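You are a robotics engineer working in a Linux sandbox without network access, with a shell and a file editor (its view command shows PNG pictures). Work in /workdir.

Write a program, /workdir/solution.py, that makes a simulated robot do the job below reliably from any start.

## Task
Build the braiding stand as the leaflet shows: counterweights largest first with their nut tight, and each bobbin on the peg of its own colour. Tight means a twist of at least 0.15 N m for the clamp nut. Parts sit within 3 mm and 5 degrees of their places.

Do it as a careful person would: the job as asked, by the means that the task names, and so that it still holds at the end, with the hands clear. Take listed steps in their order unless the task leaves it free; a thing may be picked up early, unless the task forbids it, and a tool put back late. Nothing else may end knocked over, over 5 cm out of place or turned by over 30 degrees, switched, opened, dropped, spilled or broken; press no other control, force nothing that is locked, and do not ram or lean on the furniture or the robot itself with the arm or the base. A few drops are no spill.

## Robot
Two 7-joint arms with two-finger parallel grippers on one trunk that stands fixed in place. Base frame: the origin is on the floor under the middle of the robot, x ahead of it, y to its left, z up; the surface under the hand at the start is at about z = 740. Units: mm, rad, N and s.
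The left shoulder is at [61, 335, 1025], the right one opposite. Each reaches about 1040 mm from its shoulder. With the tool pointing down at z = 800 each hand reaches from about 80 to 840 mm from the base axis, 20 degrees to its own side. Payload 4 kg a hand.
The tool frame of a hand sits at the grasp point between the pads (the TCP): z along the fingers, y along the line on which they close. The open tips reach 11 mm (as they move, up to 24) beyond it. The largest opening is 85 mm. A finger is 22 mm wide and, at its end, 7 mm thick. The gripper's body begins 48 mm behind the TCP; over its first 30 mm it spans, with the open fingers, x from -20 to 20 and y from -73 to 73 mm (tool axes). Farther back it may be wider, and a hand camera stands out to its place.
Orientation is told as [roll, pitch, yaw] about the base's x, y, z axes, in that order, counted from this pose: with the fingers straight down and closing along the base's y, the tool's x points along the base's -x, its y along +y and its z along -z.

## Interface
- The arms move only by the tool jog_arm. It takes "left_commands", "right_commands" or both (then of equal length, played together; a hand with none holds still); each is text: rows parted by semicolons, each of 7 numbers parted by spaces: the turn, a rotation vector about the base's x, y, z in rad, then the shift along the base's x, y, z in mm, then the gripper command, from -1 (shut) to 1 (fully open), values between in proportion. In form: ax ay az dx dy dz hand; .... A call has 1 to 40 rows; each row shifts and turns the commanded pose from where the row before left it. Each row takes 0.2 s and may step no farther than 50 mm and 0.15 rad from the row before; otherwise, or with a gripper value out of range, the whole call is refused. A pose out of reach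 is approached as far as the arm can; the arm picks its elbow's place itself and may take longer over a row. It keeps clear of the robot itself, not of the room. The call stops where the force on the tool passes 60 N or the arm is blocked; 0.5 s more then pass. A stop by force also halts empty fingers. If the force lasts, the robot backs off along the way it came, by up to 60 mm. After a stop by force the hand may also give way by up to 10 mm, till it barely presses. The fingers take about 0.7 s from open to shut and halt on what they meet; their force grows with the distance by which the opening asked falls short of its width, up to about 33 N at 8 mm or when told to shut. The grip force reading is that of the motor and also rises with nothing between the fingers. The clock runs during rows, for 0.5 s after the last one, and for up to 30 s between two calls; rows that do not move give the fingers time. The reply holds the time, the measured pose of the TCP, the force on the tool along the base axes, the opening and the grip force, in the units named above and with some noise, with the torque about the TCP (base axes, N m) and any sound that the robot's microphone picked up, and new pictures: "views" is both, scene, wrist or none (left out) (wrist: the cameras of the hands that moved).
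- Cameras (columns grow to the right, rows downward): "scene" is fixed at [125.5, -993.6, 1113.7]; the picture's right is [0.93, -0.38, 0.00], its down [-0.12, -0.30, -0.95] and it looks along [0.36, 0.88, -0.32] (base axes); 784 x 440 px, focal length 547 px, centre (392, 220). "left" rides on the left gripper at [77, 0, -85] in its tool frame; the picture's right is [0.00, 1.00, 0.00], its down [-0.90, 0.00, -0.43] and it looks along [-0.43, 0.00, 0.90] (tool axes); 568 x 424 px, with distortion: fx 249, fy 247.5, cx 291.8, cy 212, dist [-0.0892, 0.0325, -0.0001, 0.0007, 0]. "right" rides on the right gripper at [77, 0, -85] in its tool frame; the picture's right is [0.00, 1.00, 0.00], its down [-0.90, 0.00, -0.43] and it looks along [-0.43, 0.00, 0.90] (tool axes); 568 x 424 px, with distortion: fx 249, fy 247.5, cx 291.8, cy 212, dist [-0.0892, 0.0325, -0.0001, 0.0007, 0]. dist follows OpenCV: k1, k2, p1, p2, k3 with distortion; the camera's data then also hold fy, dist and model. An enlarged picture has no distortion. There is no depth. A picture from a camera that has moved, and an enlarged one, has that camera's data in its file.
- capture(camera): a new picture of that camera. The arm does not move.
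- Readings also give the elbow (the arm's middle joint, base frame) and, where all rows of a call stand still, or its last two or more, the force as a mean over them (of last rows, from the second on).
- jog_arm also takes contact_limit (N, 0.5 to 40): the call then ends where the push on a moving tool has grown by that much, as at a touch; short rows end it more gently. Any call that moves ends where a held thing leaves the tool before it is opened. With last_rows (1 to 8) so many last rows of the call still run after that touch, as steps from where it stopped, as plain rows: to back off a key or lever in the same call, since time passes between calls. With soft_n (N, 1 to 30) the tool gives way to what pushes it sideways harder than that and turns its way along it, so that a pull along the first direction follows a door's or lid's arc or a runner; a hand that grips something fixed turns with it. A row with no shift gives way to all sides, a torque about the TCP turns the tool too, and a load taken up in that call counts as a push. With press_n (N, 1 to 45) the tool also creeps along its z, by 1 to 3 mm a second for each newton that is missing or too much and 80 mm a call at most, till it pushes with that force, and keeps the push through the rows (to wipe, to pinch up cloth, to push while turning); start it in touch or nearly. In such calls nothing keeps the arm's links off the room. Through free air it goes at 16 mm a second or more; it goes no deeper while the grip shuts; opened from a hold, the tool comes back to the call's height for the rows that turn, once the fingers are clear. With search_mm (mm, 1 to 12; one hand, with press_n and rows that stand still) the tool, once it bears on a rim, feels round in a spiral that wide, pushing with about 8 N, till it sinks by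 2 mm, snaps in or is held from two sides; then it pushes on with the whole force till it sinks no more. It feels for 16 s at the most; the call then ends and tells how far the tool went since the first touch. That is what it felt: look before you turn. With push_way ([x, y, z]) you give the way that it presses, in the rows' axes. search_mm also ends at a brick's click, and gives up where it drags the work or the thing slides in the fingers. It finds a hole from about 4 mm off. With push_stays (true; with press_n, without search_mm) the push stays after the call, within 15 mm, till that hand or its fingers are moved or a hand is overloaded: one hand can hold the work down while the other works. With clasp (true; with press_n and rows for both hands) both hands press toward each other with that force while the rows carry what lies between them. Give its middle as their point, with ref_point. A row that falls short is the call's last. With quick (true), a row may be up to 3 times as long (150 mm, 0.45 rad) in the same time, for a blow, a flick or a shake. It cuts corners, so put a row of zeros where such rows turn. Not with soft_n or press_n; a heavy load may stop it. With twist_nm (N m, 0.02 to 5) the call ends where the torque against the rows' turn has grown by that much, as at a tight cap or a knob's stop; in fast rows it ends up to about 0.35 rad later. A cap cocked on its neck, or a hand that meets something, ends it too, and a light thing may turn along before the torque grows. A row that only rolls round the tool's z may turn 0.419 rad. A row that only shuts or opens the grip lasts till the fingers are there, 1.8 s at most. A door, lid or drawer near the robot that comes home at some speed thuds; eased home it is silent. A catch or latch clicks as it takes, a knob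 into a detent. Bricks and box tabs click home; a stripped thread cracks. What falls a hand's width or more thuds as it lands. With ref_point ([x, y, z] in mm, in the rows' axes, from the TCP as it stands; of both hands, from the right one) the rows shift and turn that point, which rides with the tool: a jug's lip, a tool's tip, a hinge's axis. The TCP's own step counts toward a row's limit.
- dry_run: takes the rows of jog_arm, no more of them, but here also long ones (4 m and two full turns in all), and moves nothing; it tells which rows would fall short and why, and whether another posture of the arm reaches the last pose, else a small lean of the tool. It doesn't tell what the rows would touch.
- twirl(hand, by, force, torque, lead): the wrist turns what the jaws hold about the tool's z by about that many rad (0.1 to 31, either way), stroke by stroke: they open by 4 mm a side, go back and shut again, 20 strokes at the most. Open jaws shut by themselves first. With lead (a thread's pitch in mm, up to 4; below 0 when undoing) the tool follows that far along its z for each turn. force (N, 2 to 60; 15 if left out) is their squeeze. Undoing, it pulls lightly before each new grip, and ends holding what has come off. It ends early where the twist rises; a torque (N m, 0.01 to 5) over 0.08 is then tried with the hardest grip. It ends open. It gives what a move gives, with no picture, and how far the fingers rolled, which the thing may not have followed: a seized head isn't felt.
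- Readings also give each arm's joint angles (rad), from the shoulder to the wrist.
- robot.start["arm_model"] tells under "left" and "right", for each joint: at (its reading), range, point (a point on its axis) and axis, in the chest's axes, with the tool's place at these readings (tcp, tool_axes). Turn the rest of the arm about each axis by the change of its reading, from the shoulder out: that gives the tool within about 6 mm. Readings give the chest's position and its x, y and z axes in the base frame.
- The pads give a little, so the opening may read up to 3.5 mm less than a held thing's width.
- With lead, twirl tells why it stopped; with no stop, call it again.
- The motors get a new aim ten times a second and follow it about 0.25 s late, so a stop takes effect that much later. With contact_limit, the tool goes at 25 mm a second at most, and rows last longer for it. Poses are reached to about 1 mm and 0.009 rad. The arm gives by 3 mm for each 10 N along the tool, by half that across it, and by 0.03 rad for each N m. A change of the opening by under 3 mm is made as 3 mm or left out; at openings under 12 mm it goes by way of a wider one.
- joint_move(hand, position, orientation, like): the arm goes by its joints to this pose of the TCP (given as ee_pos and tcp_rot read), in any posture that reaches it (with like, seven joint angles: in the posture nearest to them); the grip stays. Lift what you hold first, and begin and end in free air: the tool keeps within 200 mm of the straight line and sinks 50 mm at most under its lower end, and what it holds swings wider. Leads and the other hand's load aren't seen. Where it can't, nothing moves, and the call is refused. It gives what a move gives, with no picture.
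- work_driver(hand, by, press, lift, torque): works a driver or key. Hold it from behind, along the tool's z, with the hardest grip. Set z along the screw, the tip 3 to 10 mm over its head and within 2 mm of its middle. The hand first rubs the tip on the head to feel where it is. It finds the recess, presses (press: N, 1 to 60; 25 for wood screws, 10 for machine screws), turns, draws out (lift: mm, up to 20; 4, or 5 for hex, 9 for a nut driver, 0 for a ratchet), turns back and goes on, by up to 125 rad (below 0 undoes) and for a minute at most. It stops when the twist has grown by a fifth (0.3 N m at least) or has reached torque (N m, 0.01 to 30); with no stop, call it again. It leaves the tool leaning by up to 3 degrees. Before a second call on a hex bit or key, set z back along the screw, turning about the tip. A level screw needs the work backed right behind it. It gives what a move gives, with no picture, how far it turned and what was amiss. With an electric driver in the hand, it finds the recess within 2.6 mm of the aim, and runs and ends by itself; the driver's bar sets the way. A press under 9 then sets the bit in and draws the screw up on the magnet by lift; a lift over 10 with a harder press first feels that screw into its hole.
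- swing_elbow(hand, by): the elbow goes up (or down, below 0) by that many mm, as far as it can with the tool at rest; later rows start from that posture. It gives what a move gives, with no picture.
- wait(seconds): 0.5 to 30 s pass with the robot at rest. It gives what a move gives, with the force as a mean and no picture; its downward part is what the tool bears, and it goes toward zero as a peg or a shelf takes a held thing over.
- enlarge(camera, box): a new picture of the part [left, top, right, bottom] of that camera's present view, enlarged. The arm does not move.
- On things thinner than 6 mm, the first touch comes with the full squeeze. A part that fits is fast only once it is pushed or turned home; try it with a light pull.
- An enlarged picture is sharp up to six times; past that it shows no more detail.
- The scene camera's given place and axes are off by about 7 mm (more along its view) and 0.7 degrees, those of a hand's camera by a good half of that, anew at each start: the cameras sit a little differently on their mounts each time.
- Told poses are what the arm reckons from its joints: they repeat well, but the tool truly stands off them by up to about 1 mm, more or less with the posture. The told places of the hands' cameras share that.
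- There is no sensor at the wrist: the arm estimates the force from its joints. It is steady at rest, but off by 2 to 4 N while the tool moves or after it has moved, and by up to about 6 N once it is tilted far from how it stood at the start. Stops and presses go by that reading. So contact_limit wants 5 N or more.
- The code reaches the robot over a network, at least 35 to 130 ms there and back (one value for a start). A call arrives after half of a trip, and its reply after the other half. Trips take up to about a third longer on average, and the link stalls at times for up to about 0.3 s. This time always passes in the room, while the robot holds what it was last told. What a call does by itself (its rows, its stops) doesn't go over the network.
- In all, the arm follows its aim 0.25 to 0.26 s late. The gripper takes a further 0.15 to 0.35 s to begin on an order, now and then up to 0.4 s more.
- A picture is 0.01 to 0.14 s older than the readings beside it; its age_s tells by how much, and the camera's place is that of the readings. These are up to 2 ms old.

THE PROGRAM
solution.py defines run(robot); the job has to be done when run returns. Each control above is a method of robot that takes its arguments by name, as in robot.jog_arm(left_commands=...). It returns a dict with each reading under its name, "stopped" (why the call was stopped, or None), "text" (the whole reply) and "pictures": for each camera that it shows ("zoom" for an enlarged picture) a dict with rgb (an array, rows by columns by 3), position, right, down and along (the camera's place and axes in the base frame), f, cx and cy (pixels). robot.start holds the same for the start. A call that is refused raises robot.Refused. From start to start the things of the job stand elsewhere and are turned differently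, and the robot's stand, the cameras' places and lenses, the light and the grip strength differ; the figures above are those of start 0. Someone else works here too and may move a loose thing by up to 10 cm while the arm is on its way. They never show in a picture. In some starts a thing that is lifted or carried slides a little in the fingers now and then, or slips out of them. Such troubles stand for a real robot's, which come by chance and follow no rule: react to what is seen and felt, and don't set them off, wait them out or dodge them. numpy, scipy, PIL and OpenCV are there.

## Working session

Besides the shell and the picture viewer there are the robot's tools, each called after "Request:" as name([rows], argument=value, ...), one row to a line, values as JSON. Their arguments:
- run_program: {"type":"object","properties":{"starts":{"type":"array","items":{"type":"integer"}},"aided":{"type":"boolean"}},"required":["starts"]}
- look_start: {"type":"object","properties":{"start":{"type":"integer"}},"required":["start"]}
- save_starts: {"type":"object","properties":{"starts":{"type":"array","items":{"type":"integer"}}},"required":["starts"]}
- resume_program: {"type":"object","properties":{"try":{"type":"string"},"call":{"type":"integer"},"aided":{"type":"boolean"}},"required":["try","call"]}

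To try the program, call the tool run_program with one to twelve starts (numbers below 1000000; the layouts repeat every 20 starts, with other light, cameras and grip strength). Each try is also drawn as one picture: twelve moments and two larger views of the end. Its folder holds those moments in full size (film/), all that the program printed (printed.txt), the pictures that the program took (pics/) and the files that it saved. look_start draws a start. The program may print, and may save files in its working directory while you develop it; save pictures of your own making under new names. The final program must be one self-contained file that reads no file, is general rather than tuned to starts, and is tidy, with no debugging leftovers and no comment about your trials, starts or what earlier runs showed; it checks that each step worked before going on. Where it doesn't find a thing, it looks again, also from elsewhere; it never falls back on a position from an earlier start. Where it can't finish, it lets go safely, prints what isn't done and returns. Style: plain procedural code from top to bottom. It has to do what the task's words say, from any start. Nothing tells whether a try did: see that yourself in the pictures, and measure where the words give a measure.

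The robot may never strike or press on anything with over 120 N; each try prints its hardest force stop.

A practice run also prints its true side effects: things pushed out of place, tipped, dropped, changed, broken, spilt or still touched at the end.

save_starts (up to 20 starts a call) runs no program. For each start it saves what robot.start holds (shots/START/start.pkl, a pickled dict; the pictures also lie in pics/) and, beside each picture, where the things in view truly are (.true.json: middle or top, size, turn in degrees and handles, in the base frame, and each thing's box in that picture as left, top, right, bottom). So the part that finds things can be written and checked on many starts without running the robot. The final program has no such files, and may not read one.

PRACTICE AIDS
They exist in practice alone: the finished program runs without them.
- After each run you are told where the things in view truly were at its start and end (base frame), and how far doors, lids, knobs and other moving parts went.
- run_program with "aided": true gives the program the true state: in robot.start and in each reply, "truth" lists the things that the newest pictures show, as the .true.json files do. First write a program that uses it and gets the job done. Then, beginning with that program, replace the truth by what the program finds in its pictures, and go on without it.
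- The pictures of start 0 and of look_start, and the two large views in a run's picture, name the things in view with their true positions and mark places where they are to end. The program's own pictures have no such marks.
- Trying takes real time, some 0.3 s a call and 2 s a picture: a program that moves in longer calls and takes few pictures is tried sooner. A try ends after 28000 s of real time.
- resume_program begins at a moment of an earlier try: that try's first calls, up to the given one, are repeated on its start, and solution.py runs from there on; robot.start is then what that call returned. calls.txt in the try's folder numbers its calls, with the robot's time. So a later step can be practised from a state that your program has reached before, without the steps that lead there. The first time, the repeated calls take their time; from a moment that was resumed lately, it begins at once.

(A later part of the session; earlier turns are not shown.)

```bash
cd /workdir && ls -la . dev runs | head -100 && cat dev/p1_const.py
```

```text
.:
total 40
drwxr-xr-x  7 agent agent 4096 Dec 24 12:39 .
drwxr-xr-x 22 root  root  4096 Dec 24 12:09 ..
drwxr-xr-x  2 agent agent 4096 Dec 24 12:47 dev
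drwxr-xr-x  2 agent agent 4096 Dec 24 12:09 pics
drwxr-xr-x 22 agent agent 4096 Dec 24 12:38 runs
drwxr-xr-x 22 agent agent 4096 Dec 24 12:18 shots
-rw-r--r--  1 agent agent 2598 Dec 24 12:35 solution.py
drwxr-xr-x  3 agent agent 4096 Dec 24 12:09 start0
-rw-r--r--  1 agent agent  429 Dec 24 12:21 tile.py

dev:
total 52
drwxr-xr-x 2 agent agent  4096 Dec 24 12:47 .
drwxr-xr-x 7 agent agent  4096 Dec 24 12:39 ..
-rw-r--r-- 1 agent agent  2598 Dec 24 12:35 collect.py
-rw-r--r-- 1 agent agent  1149 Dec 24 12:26 dv.py
-rw-r--r-- 1 agent agent  1962 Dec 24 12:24 lib0.py
-rw-r--r-- 1 agent agent  5677 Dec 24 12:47 p1_const.py
-rw-r--r-- 1 agent agent 17315 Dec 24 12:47 p2_vision.py
-rw-r--r-- 1 agent agent  1910 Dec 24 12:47 tdet.py

runs:
total 88
drwxr-xr-x 22 agent agent 4096 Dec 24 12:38 .
drwxr-xr-x  7 agent agent 4096 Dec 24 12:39 ..
drwxr-xr-x  4 agent agent 4096 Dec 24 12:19 002_start0
drwxr-xr-x  4 agent agent 4096 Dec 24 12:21 003_start5
drwxr-xr-x  4 agent agent 4096 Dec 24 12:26 004_start0
drwxr-xr-x  4 agent agent 4096 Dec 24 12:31 005_start0
drwxr-xr-x  4 agent agent 4096 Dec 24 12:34 006_start0
drwxr-xr-x  4 agent agent 4096 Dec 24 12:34 006_start10
drwxr-xr-x  4 agent agent 4096 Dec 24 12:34 006_start16
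drwxr-xr-x  4 agent agent 4096 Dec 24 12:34 006_start5
drwxr-xr-x  4 agent agent 4096 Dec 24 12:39 007_start20
drwxr-xr-x  4 agent agent 4096 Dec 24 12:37 007_start21
drwxr-xr-x  4 agent agent 4096 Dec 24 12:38 007_start22
drwxr-xr-x  4 agent agent 4096 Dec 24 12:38 007_start23
drwxr-xr-x  4 agent agent 4096 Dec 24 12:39 007_start24
drwxr-xr-x  4 agent agent 4096 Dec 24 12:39 007_start25
drwxr-xr-x  4 agent agent 4096 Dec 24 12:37 007_start26
drwxr-xr-x  4 agent agent 4096 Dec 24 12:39 007_start27
drwxr-xr-x  4 agent agent 4096 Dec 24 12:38 007_start28
drwxr-xr-x  4 agent agent 4096 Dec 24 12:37 007_start29
drwxr-xr-x  4 agent agent 4096 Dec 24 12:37 007_start30
drwxr-xr-x  4 agent agent 4096 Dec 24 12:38 007_start31
"""Builds the braiding stand: weights, nut, legs, rails, bobbins and top, in the leaflet's order."""
import cv2
import numpy as np
from scipy.optimize import least_squares
from scipy.spatial.transform import Rotation

# ---------------------------------------------------------------- measures (mm and degrees)
UP = np.array([0.0, 0.0, 1.0])
SIDE = {"left": 1, "right": -1}
OTHER = {"left": "right", "right": "left"}
TOOL_DOWN = np.diag([-1.0, 1.0, -1.0])
CAMERA_AT = np.array([77.0, 0.0, -84.5])
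CAMERA_AXES = np.array([[0, 1, 0], [-0.9026, 0, -0.4305], [-0.4305, 0, 0.9026]]).T
WRIST_BACK = 309.5
UPPER_ARM, FOREARM = 420.8, 314.4

BASE_RADIUS, BASE_HEIGHT = 125.0, 24.0
PEG_CIRCLE, PEG_HEIGHT, PATCH_RADIUS = 98.0, 26.0, 22.5
ROD_HEIGHT = 47.5
LEG_PLACES = [(33.0, 42.0), (33.0, -42.0), (-33.0, 42.0), (-33.0, -42.0)]
TENON, LEG_SHOULDER, RACK_PITCH, RACK_HEIGHT = 12.0, 100.0, 54.0, 17.0
WEIGHTS = ["largest weight", "large weight", "small weight", "smallest weight"]
RADIUS = {"largest weight": 26.0, "large weight": 22.0, "small weight": 18.0, "smallest weight": 14.0,
          "nut": 13.0, "leg": 10.0, "rail": 13.0, "bobbin": 18.0, "top": 75.0}
HEIGHT = {**dict.fromkeys(WEIGHTS, 9.0), "nut": 16.0, "leg": 180.0, "rail": 14.0, "bobbin": 38.0, "top": 18.0}

# Colours as log(red / green), log(blue / green) against the table top; the patches in their order round the base.
PATCHES = {"yellow": (0.11, -0.91), "purple": (0.32, 0.66), "green": (-0.55, -0.48), "pink": (0.39, 0.28),
           "blue": (-0.33, 0.60), "orange": (0.47, -0.48), "red": (0.89, 0.17), "teal": (-0.82, 0.08)}
THREADS = dict(PATCHES)
BOBBIN_ORDER = ["purple", "yellow", "teal", "red", "orange", "blue", "pink", "green"]

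LEAFLET_LEAN, LEAFLET_HALF_WIDTH, LEAFLET_LENGTH = 62.0, 210.0, 297.0
LEAFLET_DRAWINGS = [(100, 28, 20), (-101, 38, 27), (151, 110, 13), (50, 110, 13), (-50, 110, 13), (-151, 110, 13),
                    (151, 211, 22), (50, 200, 13), (-50, 192, 12), (-151, 197, 12)]
LEAFLET_BLANKS = [(185, 35, 15), (152, 35, 10), (48, 35, 10), (0, 30, 15), (-48, 30, 10), (-152, 38, 10),
                  (-188, 38, 15), (100, 112, 10), (0, 112, 10), (-100, 112, 10), (195, 112, 7), (-195, 112, 7),
                  (100, 72, 0), (-101, 80, 0), (92, 225, 6), (-108, 228, 8), (-130, 278, 10)]

# What is known at present: the arms, the things on the table and the parts that are built in.
ARM = {}
WORLD = {}


class Trouble(Exception):
    """A step did not work; the text says what was seen or felt."""


# ---------------------------------------------------------------- geometry
def turn_z(degrees):
    c, s = np.cos(np.radians(degrees)), np.sin(np.radians(degrees))
    return np.array([[c, -s, 0], [s, c, 0], [0, 0, 1]])


def turn_y(degrees):
    c, s = np.cos(np.radians(degrees)), np.sin(np.radians(degrees))
    return np.array([[c, 0, s], [0, 1, 0], [-s, 0, c]])


def tool_axes(yaw, tilt):
    """The tool pointing down, tilted about its closing line, then turned about the vertical."""
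    return turn_z(yaw) @ turn_y(tilt) @ TOOL_DOWN


def wrap(degrees, period=360.0):
    return (degrees + period / 2) % period - period / 2


def bearing(vector):
    return np.degrees(np.arctan2(vector[1], vector[0]))


def heading(degrees):
    return turn_z(degrees)[:, 0]


def apart(a, b):
    return float(np.hypot(a[0] - b[0], a[1] - b[1]))


def ramp(values, zero, one):
    return np.clip((values - zero) / (one - zero), 0, 1)


def circle(centre, radius, count, first=0.0, last=360.0):
    """Points and tangents of a level circle or arc, counter-clockwise from above."""
    a = np.radians(first + (last - first) * (np.arange(count) + 0.5) / count)
    points = np.asarray(centre, float) + radius * np.c_[np.cos(a), np.sin(a), 0 * a]
    return points, np.c_[-np.sin(a), np.cos(a), 0 * a]


def segment(start, end, count):
    share = (np.arange(count)[:, None] + 0.5) / count
    way = np.asarray(end, float) - start
    return start + share * way, np.tile(way / np.linalg.norm(way), (count, 1))


def joined(outlines):
    return np.vstack([o[0] for o in outlines]), np.vstack([o[1] for o in outlines])


def on_base(x, y, z=0.0):
    """A place given in the base's own axes, from the middle of its upper face."""
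    return WORLD["base"][:3] + turn_z(WORLD["base"][3]) @ np.array([x, y, z])


def peg_place(colour):
    return PEG_CIRCLE * heading(22.5 + 45 * list(PATCHES).index(colour))[:2]


def tip_reach(gap):
    """How far the finger tips reach beyond the TCP at this opening."""
    return np.sqrt(57.5 ** 2 - (gap / 2 - 5.5) ** 2) - 33.0


def hand_blocks(gap):
    """The hand as blocks in the tool frame, each a pair of level rectangles (x0, x1, y0, y1, z)."""
    h, t = gap / 2, tip_reach(gap)
    finger = [((-11, 11, h, h + 7.5, t), (-11, 11, h, h + 7.5, t - 38)),
              ((-8, 8, h + 7, h + 12, t - 6), (-10, 10, h + 7, h + 16, t - 40)),
              ((-14, 14, h + 2, h + 31, t - 44), (-14, 14, 30, 68, -88)),
              ((-20, 20, h + 1, h + 15, t - 44), (-20, 20, 7, 20, -80))]
    mirrored = [tuple((x0, x1, -y1, -y0, z) for x0, x1, y0, y1, z in block) for block in finger]
    return finger + mirrored + [((-22, 22, -32, 32, -66), (-36, 36, -36, 36, -94))]


def block_points(block, spacing):
    near, far = np.array(block, float)
    points = []
    for share in np.linspace(0, 1, 2 + int(abs(far[4] - near[4]) / spacing)):
        x0, x1, y0, y1, z = near + share * (far - near)
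        xs = np.linspace(x0, x1, 2 + int((x1 - x0) / spacing))
        ys = np.linspace(y0, y1, 2 + int((y1 - y0) / spacing))
        points += [(x, y, z) for x in xs for y in ys if x in (xs[0], xs[-1]) or y in (ys[0], ys[-1])]
    return np.array(points)
```

```bash
cd /workdir && cat dev/p2_vision.py && cat dev/tdet.py
```

```text
# ---------------------------------------------------------------- pictures
def measured_tool(reply, hand):
    turned = Rotation.from_euler("xyz", reply[hand + "_tcp_rot"]).as_matrix()
    return np.array(reply[hand + "_ee_pos"], float), turned @ TOOL_DOWN


def mounted(view, mount):
    """The view with its camera at this offset (mm and mrad) from the nominal mount."""
    position, axes = view["tool"]
    turned = Rotation.from_rotvec(np.asarray(mount[3:]) / 1000).as_matrix()
    return {**view, "origin": position + axes @ (CAMERA_AT + mount[:3]), "axes": axes @ turned @ CAMERA_AXES}


def project(view, points):
    local = (np.asarray(points, float) - view["origin"]) @ view["axes"]
    depth = np.maximum(local[..., 2], 1.0)
    x, y = np.clip(local[..., 0] / depth, -3, 3), np.clip(local[..., 1] / depth, -3, 3)
    k1, k2, p1, p2, k3 = view["dist"]
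    r2 = x * x + y * y
    scale = 1 + r2 * (k1 + r2 * (k2 + r2 * k3))
    u = x * scale + 2 * p1 * x * y + p2 * (r2 + 2 * x * x)
    v = y * scale + p1 * (r2 + 2 * y * y) + 2 * p2 * x * y
    return np.stack([view["cx"] - 0.5 + view["f"] * u, view["cy"] - 0.5 + view["fy"] * v], -1)


def sample(image, pixels, how=cv2.INTER_LINEAR):
    pixels = np.asarray(pixels, np.float32)
    grid = pixels.reshape(-1, pixels.shape[-2], 2)
    return cv2.remap(image, grid[..., 0], grid[..., 1], how).reshape(pixels.shape[:-1] + image.shape[2:])


def hide(view, points, margin=2):
    """Marks the part of the picture that the hull of these points covers."""
    hull = cv2.convexHull(np.round(project(view, points)).clip(-5000, 5000).astype(np.int32))
    cv2.fillConvexPoly(view["free"], hull, 0.0)
    cv2.polylines(view["free"], [hull], True, 0.0, 2 * margin + 1)


def make_view(reply, hand, picture):
    """A hand camera's picture with its geometry and the part of it that the fingers leave free."""
    view = {"hand": hand, "tool": measured_tool(reply, hand), "f": picture["f"], "fy": picture.get("fy", picture["f"]),
            "cx": picture["cx"], "cy": picture["cy"], "dist": picture.get("dist", [0.0] * 5),
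            "image": cv2.GaussianBlur(np.asarray(picture["rgb"], np.float32), (0, 0), 0.7)}
    view = mounted(view, ARM[hand]["mount"])
    view["free"] = np.zeros(view["image"].shape[:2], np.float32)
    view["free"][3:-3, 3:-3] = 1
    position, axes = view["tool"]
    for block in hand_blocks(reply[hand + "_finger_gap"]):
        hide(view, position + block_points(block, 25) @ axes.T, 3 if ARM[hand]["calibrated"] else 14)
    return view


def tint(view):
    """Per pixel: log red over green, log blue over green and log green, all against the table top."""
    if "tint" not in view:
        logs = np.log(view["image"] + 8)
        tints = np.dstack([logs[..., 0] - logs[..., 1], logs[..., 2] - logs[..., 1], logs[..., 1]])
        seen = tints[::3, ::3][view["free"][::3, ::3] > 0]
        pale = seen[(abs(seen[:, 0] - 0.04) < 0.13) & (seen[:, 1] > -0.24) & (seen[:, 1] < 0) & (seen[:, 2] > 4.6)]
        arm = ARM[view["hand"]]
        if len(pale) > 0.12 * len(seen) or "white" not in arm:
            pale = pale if len(pale) > 50 else seen
            arm["white"] = np.median(pale[pale[:, 2] >= np.percentile(pale[:, 2], 45)], 0)
        view["tint"] = (tints - arm["white"]).astype(np.float32)
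    return view["tint"]


def material(view, name):
    """How much each pixel looks like this material, from 0 to 1."""
    if name not in view:
        r, b, v = np.moveaxis(tint(view), 2, 0)
        if name == "table":
            share = ramp(abs(r), 0.10, 0.06) * ramp(b, -0.14, -0.08) * ramp(b, 0.07, 0.04) * ramp(v, -0.75, -0.55)
        elif name == "wood":
            share = (ramp(r, 0.03, 0.09) * ramp(r, 0.34, 0.27) * ramp(b, -0.05, -0.11) * ramp(b, -0.55, -0.42)
                     * ramp(v, -0.95, -0.7))
        elif name == "brass":
            glare = ramp(b, -0.05, -0.14) * ramp(r, 0.07, 0.03) * ramp(v, -0.1, 0.0)
            share = np.maximum(ramp(b + 0.3 * r, -0.24, -0.36) * ramp(r, 0.38, 0.3) * ramp(r, -0.2, -0.1), glare)
        elif name == "walnut":
            share = (ramp(r, 0.07, 0.14) * ramp(r, 0.5, 0.4) * ramp(b, -0.32, -0.22) * ramp(b, 0.12, 0.04)
                     * ramp(v, -0.4, -0.55))
        elif name == "slate":
            share = ramp(r, 0.05, 0.0) * ramp(r, -0.25, -0.15) * ramp(b - r, 0.04, 0.09) * ramp(v, -0.2, -0.35)
        elif name == "black":
            share = ramp(v, -0.6, -0.85) * ramp(abs(r), 0.16, 0.1) * ramp(abs(b - 0.06), 0.26, 0.18)
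        else:
            share = ramp(np.hypot(r - PATCHES[name][0], b - PATCHES[name][1]), 0.33, 0.2)
        view[name] = (share * view["free"]).astype(np.float32)
    return view[name]


def share_at(view, name, points):
    """The share of the material among those of the points that are in sight, and how many of them are."""
    pixels = project(view, points)
    seen = sample(view["free"], pixels).sum(-1)
    return sample(material(view, name), pixels).sum(-1) / np.maximum(seen, 1), seen / pixels.shape[-2]


def edges_near(view, outline, span):
    """Looks across an outline for the nearest strong edge: its pixels, the normals, and which are usable."""
    points, tangents = outline[:2]
    pixels = project(view, points)
    along = project(view, points + 0.05 * tangents) - pixels
    along /= np.maximum(np.linalg.norm(along, axis=1), 1e-9)[:, None]
    normals = np.c_[-along[:, 1], along[:, 0]]
    steps = np.arange(-span - 1, span + 1.01, 0.5)
    lines = pixels[:, None] + steps[None, :, None] * normals[:, None]
    colours = sample(view["image"], lines, cv2.INTER_CUBIC)
    change = colours[:, 2:] - colours[:, :-2]
    slope = np.linalg.norm(change, axis=2)
    if len(outline) > 2:
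        sense = outline[2]
        slope = np.where(sense.any(1)[:, None], np.einsum("nkc,nc->nk", change, sense), slope)
    before, here, after = slope[:, :-2], slope[:, 1:-1], slope[:, 2:]
    merit = here * ((here >= before) & (here >= after)) * (1 - 0.5 * (steps[2:-2] / span) ** 2)
    rows, best = np.arange(len(points)), merit.argmax(1)
    a, b, c = before[rows, best], here[rows, best], after[rows, best]
    found = pixels + (steps[best + 2] + 0.25 * (a - c) / np.minimum(a - 2 * b + c, -1e-3))[:, None] * normals
    in_sight = sample(view["free"], pixels) > 0.99
    return found, normals, in_sight & (merit[rows, best] > 4) & (sample(view["free"], found) > 0.99), in_sight


def fit_outline(views, outline, guess, spread, spans, placed=None):
    """Fits the numbers of outline(numbers, view) to the edges in the views, held loosely to the guess.

    Returns the numbers, the share of the outline in sight that lies on an edge, and the share in sight."""
    guess, spread = np.array(guess, float), np.array(spread, float)
    placed = placed or (lambda numbers, view: view)
    numbers = guess.copy()

    def misses(trial):
        return np.concatenate([((project(placed(trial, view), outline(trial, view)[0]) - found) * normals).sum(1)[ok]
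                               for view, (found, normals, ok, _) in zip(views, seen)])

    for span in spans:
        seen = [edges_near(placed(numbers, view), outline(numbers, view), span) for view in views]
        numbers = least_squares(lambda trial: np.r_[misses(trial), 0.5 * (trial - guess) / spread], numbers,
                                loss="cauchy", f_scale=max(0.4, span / 5), max_nfev=25).x
    in_sight = np.concatenate([s[3] for s in seen])
    on_edge = (abs(misses(numbers)) < max(0.9, spans[-1] / 3)).sum()
    return numbers, on_edge / max(in_sight.sum(), 1), in_sight.mean()


# ---------------------------------------------------------------- finding things
GRID = 2.0
GRID_X, GRID_Y = np.arange(120.0, 980.0, GRID), np.arange(-780.0, 860.0, GRID)


def plan_pixels(view, height):
    """Where the cells of a level grid at this height over the table lie in the picture."""
    if ("plan", height) not in view:
        x, y = np.meshgrid(GRID_X, GRID_Y, indexing="ij")
        cells = np.dstack([x, y, np.full_like(x, WORLD["table"] + height)])
        pixels = project(view, cells).astype(np.float32)
        rays = cells - view["origin"]
        pixels[np.linalg.norm(rays, axis=2) > np.minimum(-2.0 * rays[..., 2], 750)] = -10
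        view["plan", height] = pixels
    return view["plan", height]


def plan_share(view, name, height, stencil, least_seen=0.6):
    """At each cell: the share of a material under a stencil laid there."""
    pixels, stencil = plan_pixels(view, height), stencil.astype(np.float32) / stencil.sum()
    seen = cv2.filter2D(sample(view["free"], pixels), -1, stencil, borderType=cv2.BORDER_CONSTANT)
    share = cv2.filter2D(sample(material(view, name), pixels), -1, stencil, borderType=cv2.BORDER_CONSTANT)
    return np.clip(share / np.maximum(seen, least_seen), 0, 1)


def ring(inner, outer):
    steps = GRID * np.arange(-int(outer / GRID), int(outer / GRID) + 1)
    radius = np.hypot(steps[:, None], steps[None, :])
    return (radius >= inner) & (radius <= outer)


def bar(half_length, half_width, yaw, border=0.0):
    """A stencil of a rectangle, or of the border round it."""
    cells = int(np.hypot(half_length + border, half_width + border) / GRID) + 1
    x, y = np.meshgrid(*[GRID * np.arange(-cells, cells + 1)] * 2, indexing="ij")
    c, s = heading(yaw)[:2]
    outside = np.maximum(abs(c * x + s * y) - half_length, abs(c * y - s * x) - half_width)
    return (outside > 0) & (outside <= border) if border else outside <= 0


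def peaks(score, least, spacing, most=12):
    score, found = score.copy(), []
    while len(found) < most and score.max() > least:
        i, j = np.unravel_index(score.argmax(), score.shape)
        found.append((np.array([GRID_X[i], GRID_Y[j], WORLD["table"]]), float(score[i, j]), (i, j)))
        cv2.circle(score, (int(j), int(i)), int(spacing / GRID), 0.0, -1)
    return found


def base_outline(pose, colours=tuple(PATCHES), holes=tuple(LEG_PLACES)):
    parts = [circle([*peg_place(colour), 0.3], PATCH_RADIUS, 36) for colour in colours]
    points, tangents = joined(parts + [circle([*place, 0.0], 6.0, 16) for place in holes])
    axes = turn_z(pose[3])
    return pose[:3] + points @ axes.T, tangents @ axes.T


def find_base(views):
    """The base's pose from its ring of coloured patches, or None."""
    deck, spots = WORLD["table"] + BASE_HEIGHT, []
    for view in views:
        for colour in PATCHES:
            score = plan_share(view, colour, BASE_HEIGHT, ring(0, 21), 0.8)
            spots += [(colour, place[:2]) for place, _, _ in peaks(score, 0.3, 40, 3)]
    best, best_count = None, 2
    for colour, place in spots:
        for yaw in np.arange(0, 360, 3.0):
            axes = turn_z(yaw)[:2, :2]
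            middle = place - axes @ peg_place(colour)
            misses = [(c, apart(middle + axes @ peg_place(c), p)) for c, p in spots]
            count = sum(max([1 - miss / 30 for c, miss in misses if c == name and miss < 20], default=0)
                        for name in PATCHES)
            if count > best_count:
                best, best_count = np.array([*middle, deck, wrap(yaw)]), count
    return best


def leaflet_points(pose, places):
    """Places on the leaflet (across, up the sheet) for poses (x, y, yaw) of the middle of its lower edge."""
    pose, places, lean = np.asarray(pose, float)[..., None, :], np.asarray(places, float), np.radians(LEAFLET_LEAN)
    back, across, yaw = places[:, 1] * np.cos(lean), places[:, 0], np.radians(pose[..., 2])
    x = pose[..., 0] + back * np.cos(yaw) - across * np.sin(yaw)
    y = pose[..., 1] + back * np.sin(yaw) + across * np.cos(yaw)
    return np.stack([x, y, np.broadcast_to(WORLD["table"] + 3 + places[:, 1] * np.sin(lean), x.shape)], -1)


def find_leaflet(views):
    """The leaflet's pose from the pattern of its drawings and blanks, or None."""
    def spots(discs):
        return [(u + r * du, v + r * dv) for u, v, r in discs for du, dv in ((1, 0), (-1, 0), (0, 1), (0, -1))]

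    def scores(poses):
        sums = np.zeros((2, 2, len(poses)))
        for view in views:
            r, b, v = np.moveaxis(tint(view), 2, 0)
            paper = ramp(v, -0.6, -0.4) * ramp(abs(r), 0.1, 0.05) * ramp(b, -0.05, 0.0) * view["free"]
            ink = ramp(r, 0.04, 0.1) * ramp(v, -0.1, -0.3) * view["free"]
            for row, (image, discs) in enumerate(((ink, LEAFLET_DRAWINGS), (paper, LEAFLET_BLANKS))):
                pixels = project(view, leaflet_points(poses, spots(discs)))
                sums[row] += [sample(image.astype(np.float32), pixels).sum(1), sample(view["free"], pixels).sum(1)]
        return np.prod(sums[:, 0] / (sums[:, 1] + 12), axis=0)

    best, score = WORLD["base"][[0, 1, 3]] * [1, 1, 0] + [230, 0, 0], 0
    for reach, step in (([130, 240, 36], [10, 15, 6]), ([12, 15, 6], [3, 3, 1.5])):
        axes = [centre + np.arange(-r, r + 0.1, s) for centre, r, s in zip(best, reach, step)]
        poses = np.stack(np.meshgrid(*axes), -1).reshape(-1, 3)
        merit = scores(poses)
        best, score = poses[merit.argmax()], merit.max()
    return best if score > 0.25 else None


def hide_leaflet(view):
    if WORLD["leaflet"] is not None:
        corners = [(s * LEAFLET_HALF_WIDTH, v) for s in (-1, 1) for v in np.linspace(0, LEAFLET_LENGTH, 12)]
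        points = leaflet_points(WORLD["leaflet"], corners)
        points = points[(points - view["origin"]) @ view["axes"][:, 2] > 30]
        if len(points) > 2:
            hide(view, points, 0)


def thread_votes(view, foot):
    """How much of each thread colour shows on the side of a bobbin that stands here."""
    toward = bearing(view["origin"] - foot)
    side = np.vstack([circle(foot + z * UP, 16.5, 9, toward - 50, toward + 50)[0] for z in range(7, 30, 3)])
    rays = view["origin"] - side
    at_flange = side + rays * ((foot[2] + 33 - side[:, 2]) / rays[:, 2])[:, None]
    side = side[np.linalg.norm(at_flange[:, :2] - foot[:2], axis=1) > 19]
    if len(side) == 0:
        return np.zeros(len(THREADS))
    pixels = project(view, side)
    tints, free = sample(tint(view), pixels)[:, :2], sample(view["free"], pixels)
    misses = np.linalg.norm(tints[:, None] - np.array(list(THREADS.values())), axis=2)
    nearest = (misses == misses.min(1, keepdims=True)) * ramp(misses, 0.45, 0.25)
    return (nearest * free[:, None]).sum(0) * min(1.0, 250 / np.linalg.norm(view["origin"] - foot)) ** 2


def find_round_parts(view):
    found = []
    for kind in WEIGHTS:
        r, h = RADIUS[kind], HEIGHT[kind] - 2
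        score = plan_share(view, "brass", h, ring(r - 7, r - 1)) * plan_share(view, "brass", h, ring(5, r))
        score *= (1 - plan_share(view, "brass", h, ring(r + 2, r + 6))) ** 2
        score *= ramp(plan_share(view, "table", h, ring(r + 5, r + 13)), 0.15, 0.6)
        found += [{"kind": kind, "at": at, "score": s} for at, s, _ in peaks(score, 0.4, 40, 4)]
    h = HEIGHT["nut"] - 3
    score = plan_share(view, "black", h, ring(0, 11)) * ramp(plan_share(view, "table", h, ring(19, 28)), 0.2, 0.7)
    found += [{"kind": "nut", "at": at, "score": s} for at, s, _ in peaks(score, 0.55, 40, 2)]
    h = HEIGHT["top"]
    score = plan_share(view, "wood", h, ring(26, 72)) * (1 - plan_share(view, "wood", h, ring(82, 95)))
    score *= 1 - 0.7 * plan_share(view, "wood", h, ring(0, 16))
    found += [{"kind": "top", "at": at, "score": s} for at, s, _ in peaks(score, 0.55, 100, 1)]
    h = HEIGHT["bobbin"]
    light = sample(tint(view)[..., 2].copy(), plan_pixels(view, h))
    hole, face = [cv2.filter2D(light, -1, (k / k.sum()).astype(np.float32)) for k in (ring(0, 2.9), ring(7, 15))]
    score = plan_share(view, "wood", h, ring(7, 15), 0.9) * ramp(face - hole, 0.1, 0.7)
    score *= (1 - plan_share(view, "wood", h, ring(22, 30))) * ramp(plan_share(view, "table", h, ring(22, 34)), 0, 0.3)
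    found += [{"kind": "bobbin", "at": at, "score": s, "votes": thread_votes(view, at)}
              for at, s, _ in peaks(score, 0.4, 30)]
    return found


def find_bars(view):
    found = []
    for kind, name, height, length, width, least in (("rail", "walnut", 11.0, 47, 13, 0.55),
                                                     ("rack", "slate", RACK_HEIGHT - 3, 108, 26, 0.3)):
        if material(view, name).sum() < 50:
            continue
        yaws = np.arange(0, 180, 10.0)
        score = np.array([plan_share(view, name, height, bar(length - 1, width - 1, yaw), 0.8)
                          * plan_share(view, "table", height, bar(length + 5, width + 5, yaw, 10)) ** 0.5 for yaw in yaws])
        found += [{"kind": kind, "at": at, "yaw": yaws[score[:, i, j].argmax()], "score": s}
                  for at, s, (i, j) in peaks(score.max(0), least, length + 5, 3)]
    return found


def find_parts(view):
    """The loose parts that a wide picture shows on the table, best first."""
    view = {key: value for key, value in view.items() if key in VIEW_KEYS}
    view["free"] = view["free"].copy()
    hide_leaflet(view)
    found = []
    for part in sorted(find_round_parts(view) + find_bars(view), key=lambda part: -part["score"]):
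        if apart(part["at"], WORLD["base"]) > BASE_RADIUS + 5 and all(apart(part["at"], o["at"]) > 22 for o in found):
            found.append(part)
    return found


VIEW_KEYS = ("hand", "tool", "f", "fy", "cx", "cy", "dist", "image", "origin", "axes", "free", "tint")


import pickle,glob,sys,time
exec(open('dev/p1_const.py').read()+open('dev/p2_vision.py').read())
from PIL import Image
np.set_printoptions(precision=2,suppress=True,linewidth=200)
TH=[]
for f in sorted(glob.glob('runs/007_start*/log.pkl')):
    L=pickle.load(open(f,'rb'))
    th=list({(t['name'],tuple(t['centre'])):t for r in L for t in r.get('truth',[])}.values())
    for h in SIDE: ARM[h]={'mount':np.zeros(6),'calibrated':False}
    WORLD.update(table=740.,leaflet=None)
    vs=[make_view(r,h,r['pictures'][h]) for r in L if r['tag'] in('s1','s2') for h in SIDE]
    t0=time.time(); b=find_base(vs[:2]); t1=time.time(); WORLD['base']=b
    cs=[make_view(r,h,r['pictures'][h]) for r in L for h in SIDE if r['tag']=='c'+h]
    lf=find_leaflet(vs+cs[:1]+cs[4:5]); WORLD['leaflet']=lf; t2=time.time()
    tb=[t for t in th if 'base' in t['name']][0]
    print(f[5:16],'base err',b[:2]-tb['centre'][:2],wrap(b[3]-tb['yaw']-90),'leaflet',lf is not None and lf-[b[0],b[1],0],'t %.1f %.1f'%(t1-t0,t2-t1))
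    parts=[]
    for v in vs:
        for p in find_parts(v):
            o=[o for o in parts if apart(o['at'],p['at'])<20]
            if o:
                o[0]['n'].append(p['kind'][:7]*(p['kind']!=o[0]['kind'])+'%.1f'%p['score'])
                if 'votes' in p and 'votes' in o[0]: o[0]['votes']=o[0]['votes']+p['votes']
            else: p['n']=['%.1f'%p['score']]; parts.append(p)
    out=[]
    for p in sorted(parts,key=lambda p:p['kind']):
        d=min(apart(t['centre'],p['at']) for t in th)
        k=p['kind'].replace(' weight','')
        if 'votes' in p: o=np.argsort(-p['votes']); k=list(THREADS)[o[0]]+'%d/%d'%(p['votes'][o[0]],p['votes'][o[1]])
        out.append(k+':'+','.join(p['n'])+(' e%d'%d if 4<d<20 else '')+(' ?%d,%d'%tuple(p['at'][:2]) if d>=20 and p['kind'] not in('nut','top','bobbin','rack') else ''))
    print('  ',len(parts),' | '.join(out),'t %.1f'%((time.time()-t2)/4))
```

```bash
cd /workdir && cat dev/collect.py && cat dev/dv.py && cat /tmp/ba.py; nproc; free -g
```

```text
import numpy as np, pickle
from scipy.spatial.transform import Rotation as Rot
R0=np.diag([-1.,1,-1])
SH={'left':np.array([61,335,1025.]),'right':np.array([58,-334,1025.])}
A={}
LOG=[]
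def ori(yaw,tilt=0):
    return Rot.from_euler('z',yaw,degrees=True).as_matrix()@Rot.from_euler('y',tilt,degrees=True).as_matrix()@R0
def rows(h,tg,n):
    p0,y0,t0=A[h]; p,y,t=tg; out=[]; Ra=ori(y0,t0)
    for i in range(1,n+1):
        Rb=ori(y0+(y-y0)*i/n,t0+(t-t0)*i/n)
        out.append(' '.join(f'{v:.5f}' for v in [*Rot.from_matrix(Rb@Ra.T).as_rotvec(),*((np.array(p)-p0)/n),1])); Ra=Rb
    A[h]=(np.array(p,float),y,t)
    return ';'.join(out)
def go(robot,tag,views,**tg):
    n=1
    for h,(p,y,t) in tg.items():
        n=max(n,int(np.ceil(np.linalg.norm(np.array(p)-A[h][0])/48)),int(np.ceil(np.hypot(y-A[h][1],t-A[h][2])/8.3)))
    r=robot.jog_arm(**{h+'_commands':rows(h,t,n) for h,t in tg.items()},views=views)
    r=dict(r); r['tag']=tag; r['tg']=tg
    for h in tg:
        e=np.linalg.norm(r[h+'_ee_pos']-A[h][0])
        if e>3 or r['stopped']: print(tag,h,'short',e,r['stopped'])
    LOG.append(r)
    return r
def run(robot):
    s=robot.start; LOG.append(dict(s,tag='start'))
    for h in SH: A[h]=(np.array(s[h+'_ee_pos'],float),0,0)
    go(robot,'s1','both',left=([440,330,1090],15,10),right=([440,-330,1090],-15,10))
    B=np.array([t for t in s['truth']+LOG[-1]['truth'] if 'base' in t['name']][0]['centre'])
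    go(robot,'s2','wrist',left=([min(B[0]+90,660),B[1]+330,1050],25,-4),right=([min(B[0]+90,660),B[1]-330,1050],-15,-4))
    for h in ('right','left'):
        o='left' if h=='right' else 'right'
        d=B[:2]-SH[h][:2]; az=np.degrees(np.arctan2(d[1],d[0])); u=d/np.linalg.norm(d)
        for k,(rel,tilt) in enumerate([(25,-12),(100,14),(190,18),(270,-5)]):
            rel*=np.sign(SH[h][1])
            R=ori(az+rel,tilt)
            cam=np.array([B[0],B[1],762])-260*(R@np.array([-0.33,0,0.944]))
            p=cam-R@np.array([77,0,-85.])
            while np.linalg.norm(p-309*R[:,2]-SH[h])>705: p[:2]-=5*u
            if k==0:
                go(robot,'via','none',**{h:([p[0],p[1],1020],az+rel,tilt),o:([380,430*np.sign(SH[o][1]),1090],45 if o=='left' else -45,0)})
            go(robot,'c'+h,'wrist',**{h:(p,az+rel,tilt)})
            if k==1:
                LOG.append(dict(robot.enlarge(camera=h,box=[130,40,450,280]),tag='z'+h))
        go(robot,'up','none',**{h:([p[0]-60*u[0],p[1]-60*u[1],1020],az+200*np.sign(SH[h][1]),0)})
    for r in LOG:
        for c in r['pictures'].values(): c['rgb']=c['rgb'].astype(np.uint8)
    pickle.dump(LOG,open('log.pkl','wb'))
import json, numpy as np, cv2, pickle, glob
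from PIL import Image
from scipy.spatial.transform import Rotation as Rot
def load(p):
    p=p[:-4] if p.endswith('.png') else p
    c=json.load(open(p+'.json')); c['rgb']=np.array(Image.open(p+'.png').convert('RGB')); return c
def proj(c,P):
    d=np.atleast_2d(P)-np.array(c['position'])
    x=d@np.array(c['right']);y=d@np.array(c['down']);z=d@np.array(c['along'])
    x=x/z;y=y/z
    if c.get('dist') is not None:
        k1,k2,p1,p2,k3=c['dist'];r2=x*x+y*y;k=1+k1*r2+k2*r2**2+k3*r2**3
        x,y=x*k+2*p1*x*y+p2*(r2+2*x*x),y*k+p1*(r2+2*y*y)+2*p2*x*y
    return np.stack([c['cx']+c['f']*x,c['cy']+c.get('fy',c['f'])*y],1)
def ray(c,u,v):
    x=(u-c['cx'])/c['f']; y=(v-c['cy'])/c.get('fy',c['f'])
    if c.get('dist') is not None:
        x,y=cv2.undistortPoints(np.array([[[x,y]]],float),np.eye(3),np.array(c['dist'],float))[0,0]
    return x*np.array(c['right'])+y*np.array(c['down'])+np.array(c['along'])
def bz(c,u,v,z):
    d=ray(c,u,v); o=np.array(c['position']); return o+d*(z-o[2])/d[2]
def bplane(c,u,v,p,n):
    d=ray(c,u,v); o=np.array(c['position']); return o+d*((np.array(p)-o)@n)/(d@n)
import sys; sys.path.insert(0,'dev')
from dv import *
from scipy.optimize import least_squares
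np.set_printoptions(precision=2,suppress=True,linewidth=200)
R0=np.diag([-1.,1,-1]); s_=0.4305;c_=np.sqrt(1-s_**2)
C0=np.array([[0,1,0],[-c_,0,-s_],[-s_,0,c_]]).T
def mk(r,h,src,key=None):
    c=dict(r['pictures'][key or h]); c['img']=cv2.GaussianBlur(c['rgb'].astype(np.float32),(0,0),0.7)
    c['M0']=np.array([c['right'],c['down'],c['along']]).T; c['o0']=np.array(c['position'])
    if src=='tcp':
        R=Rot.from_euler('xyz',r[h+'_tcp_rot']).as_matrix()@R0
        c['M0']=R@C0; c['o0']=r[h+'_ee_pos']+R@[77,0,-84.5]
    return c
def mount(c,m):
    M=c['M0']@Rot.from_rotvec(m[3:]/1000).as_matrix(); c=dict(c); c['position']=c['o0']+c['M0']@m[:3]; c['right'],c['down'],c['along']=M.T; return c
A=np.linspace(0,2*np.pi,40,endpoint=False); U=np.c_[np.cos(A),np.sin(A),0*A]; T=np.c_[-np.sin(A),np.cos(A),0*A]
def outline(b,g):
    Rz=Rot.from_euler('z',b[3],degrees=True).as_matrix(); P=[]
    for k in range(8):
        a=np.radians(22.5+45*k); P.append(np.array([g[0]*np.cos(a),g[0]*np.sin(a),g[5]])+g[1]*U)
    for sx in(-1,1):
        for sy in(-1,1): P.append(np.array([sx*g[2],sy*g[3],0])+g[4]*U[::2])
    return np.vstack(P)@Rz.T+b[:3], np.vstack([T]*8+[T[::2]]*4)@Rz.T
def edges(c,P,Tn,span):
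    uv=proj(c,P); t=proj(c,P+0.1*Tn)-uv; t/=np.linalg.norm(t,axis=1)[:,None]; n=np.c_[t[:,1],-t[:,0]]
    s=np.arange(-span,span+.01,0.5); q=(uv[:,None]+s[None,:,None]*n[:,None]-OFF).astype(np.float32)
    pr=cv2.remap(c['img'],q[...,0],q[...,1],cv2.INTER_CUBIC)
    g=np.linalg.norm(pr[:,2:]-pr[:,:-2],axis=2); k=np.clip(g.argmax(1),1,g.shape[1]-2); i=np.arange(len(k))
    a,b,d=g[i,k-1],g[i,k],g[i,k+1]; off=s[k+1]+0.25*(a-d)/np.minimum(a-2*b+d,-1e-3)
    ok=(b>8)&(b>=a)&(b>=d)&(uv[:,1]<(250 if 'dist' in c else 415))&(uv[:,1]>5)&(uv[:,0]>5)&(uv[:,0]<562)
    return uv+off[:,None]*n,n,ok
OFF=0.5
for s in (21,23,24,25,26,28,29,30):
  L=pickle.load(open(f'runs/007_start{s}/log.pkl','rb'))
  tb=[t for t in L[1]['truth']+L[0]['truth'] if 'base' in t['name']][0]
  for h in('left','right'):
   for src in('tcp',):
    cs=[mk(r,h,src) for r in L if r['tag']=='c'+h]
    x=np.r_[np.zeros(6),tb['centre'][:2],762,tb['yaw']+90,98,22.5,33,42,6.0,0.25]
    for span in(8,4,2.5):
        obs=[edges(mount(c,x[:6]),*outline(x[6:10],x[10:]),span) for c in cs]
        def res(x):
            P=outline(x[6:10],x[10:])[0]
            return np.concatenate([((proj(mount(c,x[:6]),P)-o)*n).sum(1)[ok] for c,(o,n,ok) in zip(cs,obs)]+[[(x[10]-98)*10],x[:3]/3*.5,x[3:6]/5*.5])
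        x=least_squares(res,x,loss='cauchy',f_scale=span/6).x
    e=res(x); print(s,h[0],src,x[:6],x[6:8]-tb['centre'][:2],x[8:9],x[11:],'med %.2f'%np.median(abs(e)))
    out=[]
    i=[k for k,r in enumerate(L) if r['tag']=='z'+h][0]
    for c in (mk(L[i-1],h,'cam'),mk(L[i],h,'cam','zoom')):
        c=mount(c,x[:6]); b=x[6:10].copy()
        for span in (5,3):
            o,n,ok=edges(c,*outline(b,x[10:]),span)
            b=least_squares(lambda b:((proj(c,outline(b,x[10:])[0])-o)*n).sum(1)[ok],b,loss='cauchy',f_scale=0.4).x
        out.append(c['M0'].T@(b[:3]-c['position']))
    print('     zoom-wide',out[1]-out[0],out[0])
2
               total        used        free      shared  buff/cache   available
Mem:               3           0           3           0           0           3
Swap:              0           0           0
```

```bash
cd /workdir && cat tile.py && ls runs/004_start0/pics runs/007_start20 runs/007_start20/pics start0/pics; cat runs/007_start20/calls.txt | cut -c1-200 | head -30
```

```text
import sys
from PIL import Image, ImageDraw
out=sys.argv[1]; cols=int(sys.argv[2]); fs=sys.argv[3:]
ims=[Image.open(f).convert('RGB') for f in fs]
w=max(i.width for i in ims); h=max(i.height for i in ims)
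rows=(len(ims)+cols-1)//cols
M=Image.new('RGB',(w*cols,h*rows))
for k,(im,f) in enumerate(zip(ims,fs)):
    ImageDraw.Draw(im).text((3,3),f.split('/')[-1],fill=(255,0,0))
    M.paste(im,((k%cols)*w,(k//cols)*h))
M.save(out)
runs/004_start0/pics:
000_left.json
000_left.png
000_right.json
000_right.png
000_scene.json
000_scene.png
001_zoom.json
001_zoom.png
004_left.json
004_left.png
005_zoom.json
005_zoom.png
008_left.json
008_left.png
009_zoom.json
009_zoom.png
011_left.json
011_left.png
012_zoom.json
012_zoom.png
016_left.json
016_left.png
017_zoom.json
017_zoom.png
020_right.json
020_right.png
021_zoom.json
021_zoom.png
024_right.json
024_right.png
025_zoom.json
025_zoom.png
027_right.json
027_right.png
028_zoom.json
028_zoom.png
030_right.json
030_right.png
031_zoom.json
031_zoom.png
035_right.json
035_right.png
036_zoom.json
036_zoom.png
038_right.json
038_right.png
039_zoom.json
039_zoom.png
043_right.json
043_right.png
044_zoom.json
044_zoom.png

runs/007_start20:
calls.txt
film
film.png
log.pkl
pics
printed.txt
solution.py

runs/007_start20/pics:
000_left.json
000_left.png
000_right.json
000_right.png
000_scene.json
000_scene.png
001_left.json
001_left.png
001_right.json
001_right.png
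001_scene.json
001_scene.png
002_left.json
002_left.png
002_right.json
002_right.png
004_right.json
004_right.png
006_right.json
006_right.png
007_zoom.json
007_zoom.png
008_right.json
008_right.png
009_right.json
009_right.png
013_left.json
013_left.png
015_left.json
015_left.png
016_zoom.json
016_zoom.png
017_left.json
017_left.png
019_left.json
019_left.png

start0/pics:
000_left.json
000_left.png
000_right.json
000_right.png
000_scene.json
000_scene.png
1 2.5 s jog_arm
2 4.5 s jog_arm
3 7.4 s jog_arm
4 9.3 s jog_arm
5 11.4 s jog_arm
6 11.4 s enlarge
7 12.2 s jog_arm
8 13.0 s jog_arm
9 15.3 s jog_arm
10 19.0 s jog_arm
11 20.9 s jog_arm
12 24.3 s jog_arm
13 24.4 s enlarge
14 27.3 s jog_arm
15 30.0 s jog_arm
16 32.4 s jog_arm
```

View /workdir/start0/pics/000_scene.png

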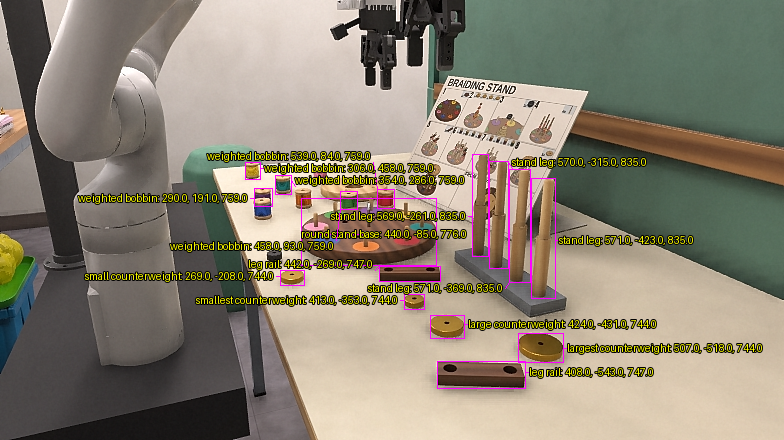

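```bash
cd /workdir && P=runs/007_start20/pics; python3 tile.py /tmp/a.png 3 $P/001_left.png $P/001_right.png $P/002_left.png $P/002_right.png $P/004_right.png $P/006_right.png; P=runs/004_start0/pics;  python3 tile.py /tmp/b.png 3 $P/005_zoom.png $P/009_zoom.png $P/012_zoom.png $P/017_zoom.png $P/021_zoom.png $P/025_zoom.png $P/028_zoom.png $P/031_zoom.png $P/036_zoom.png
```

```text
(no output)
```

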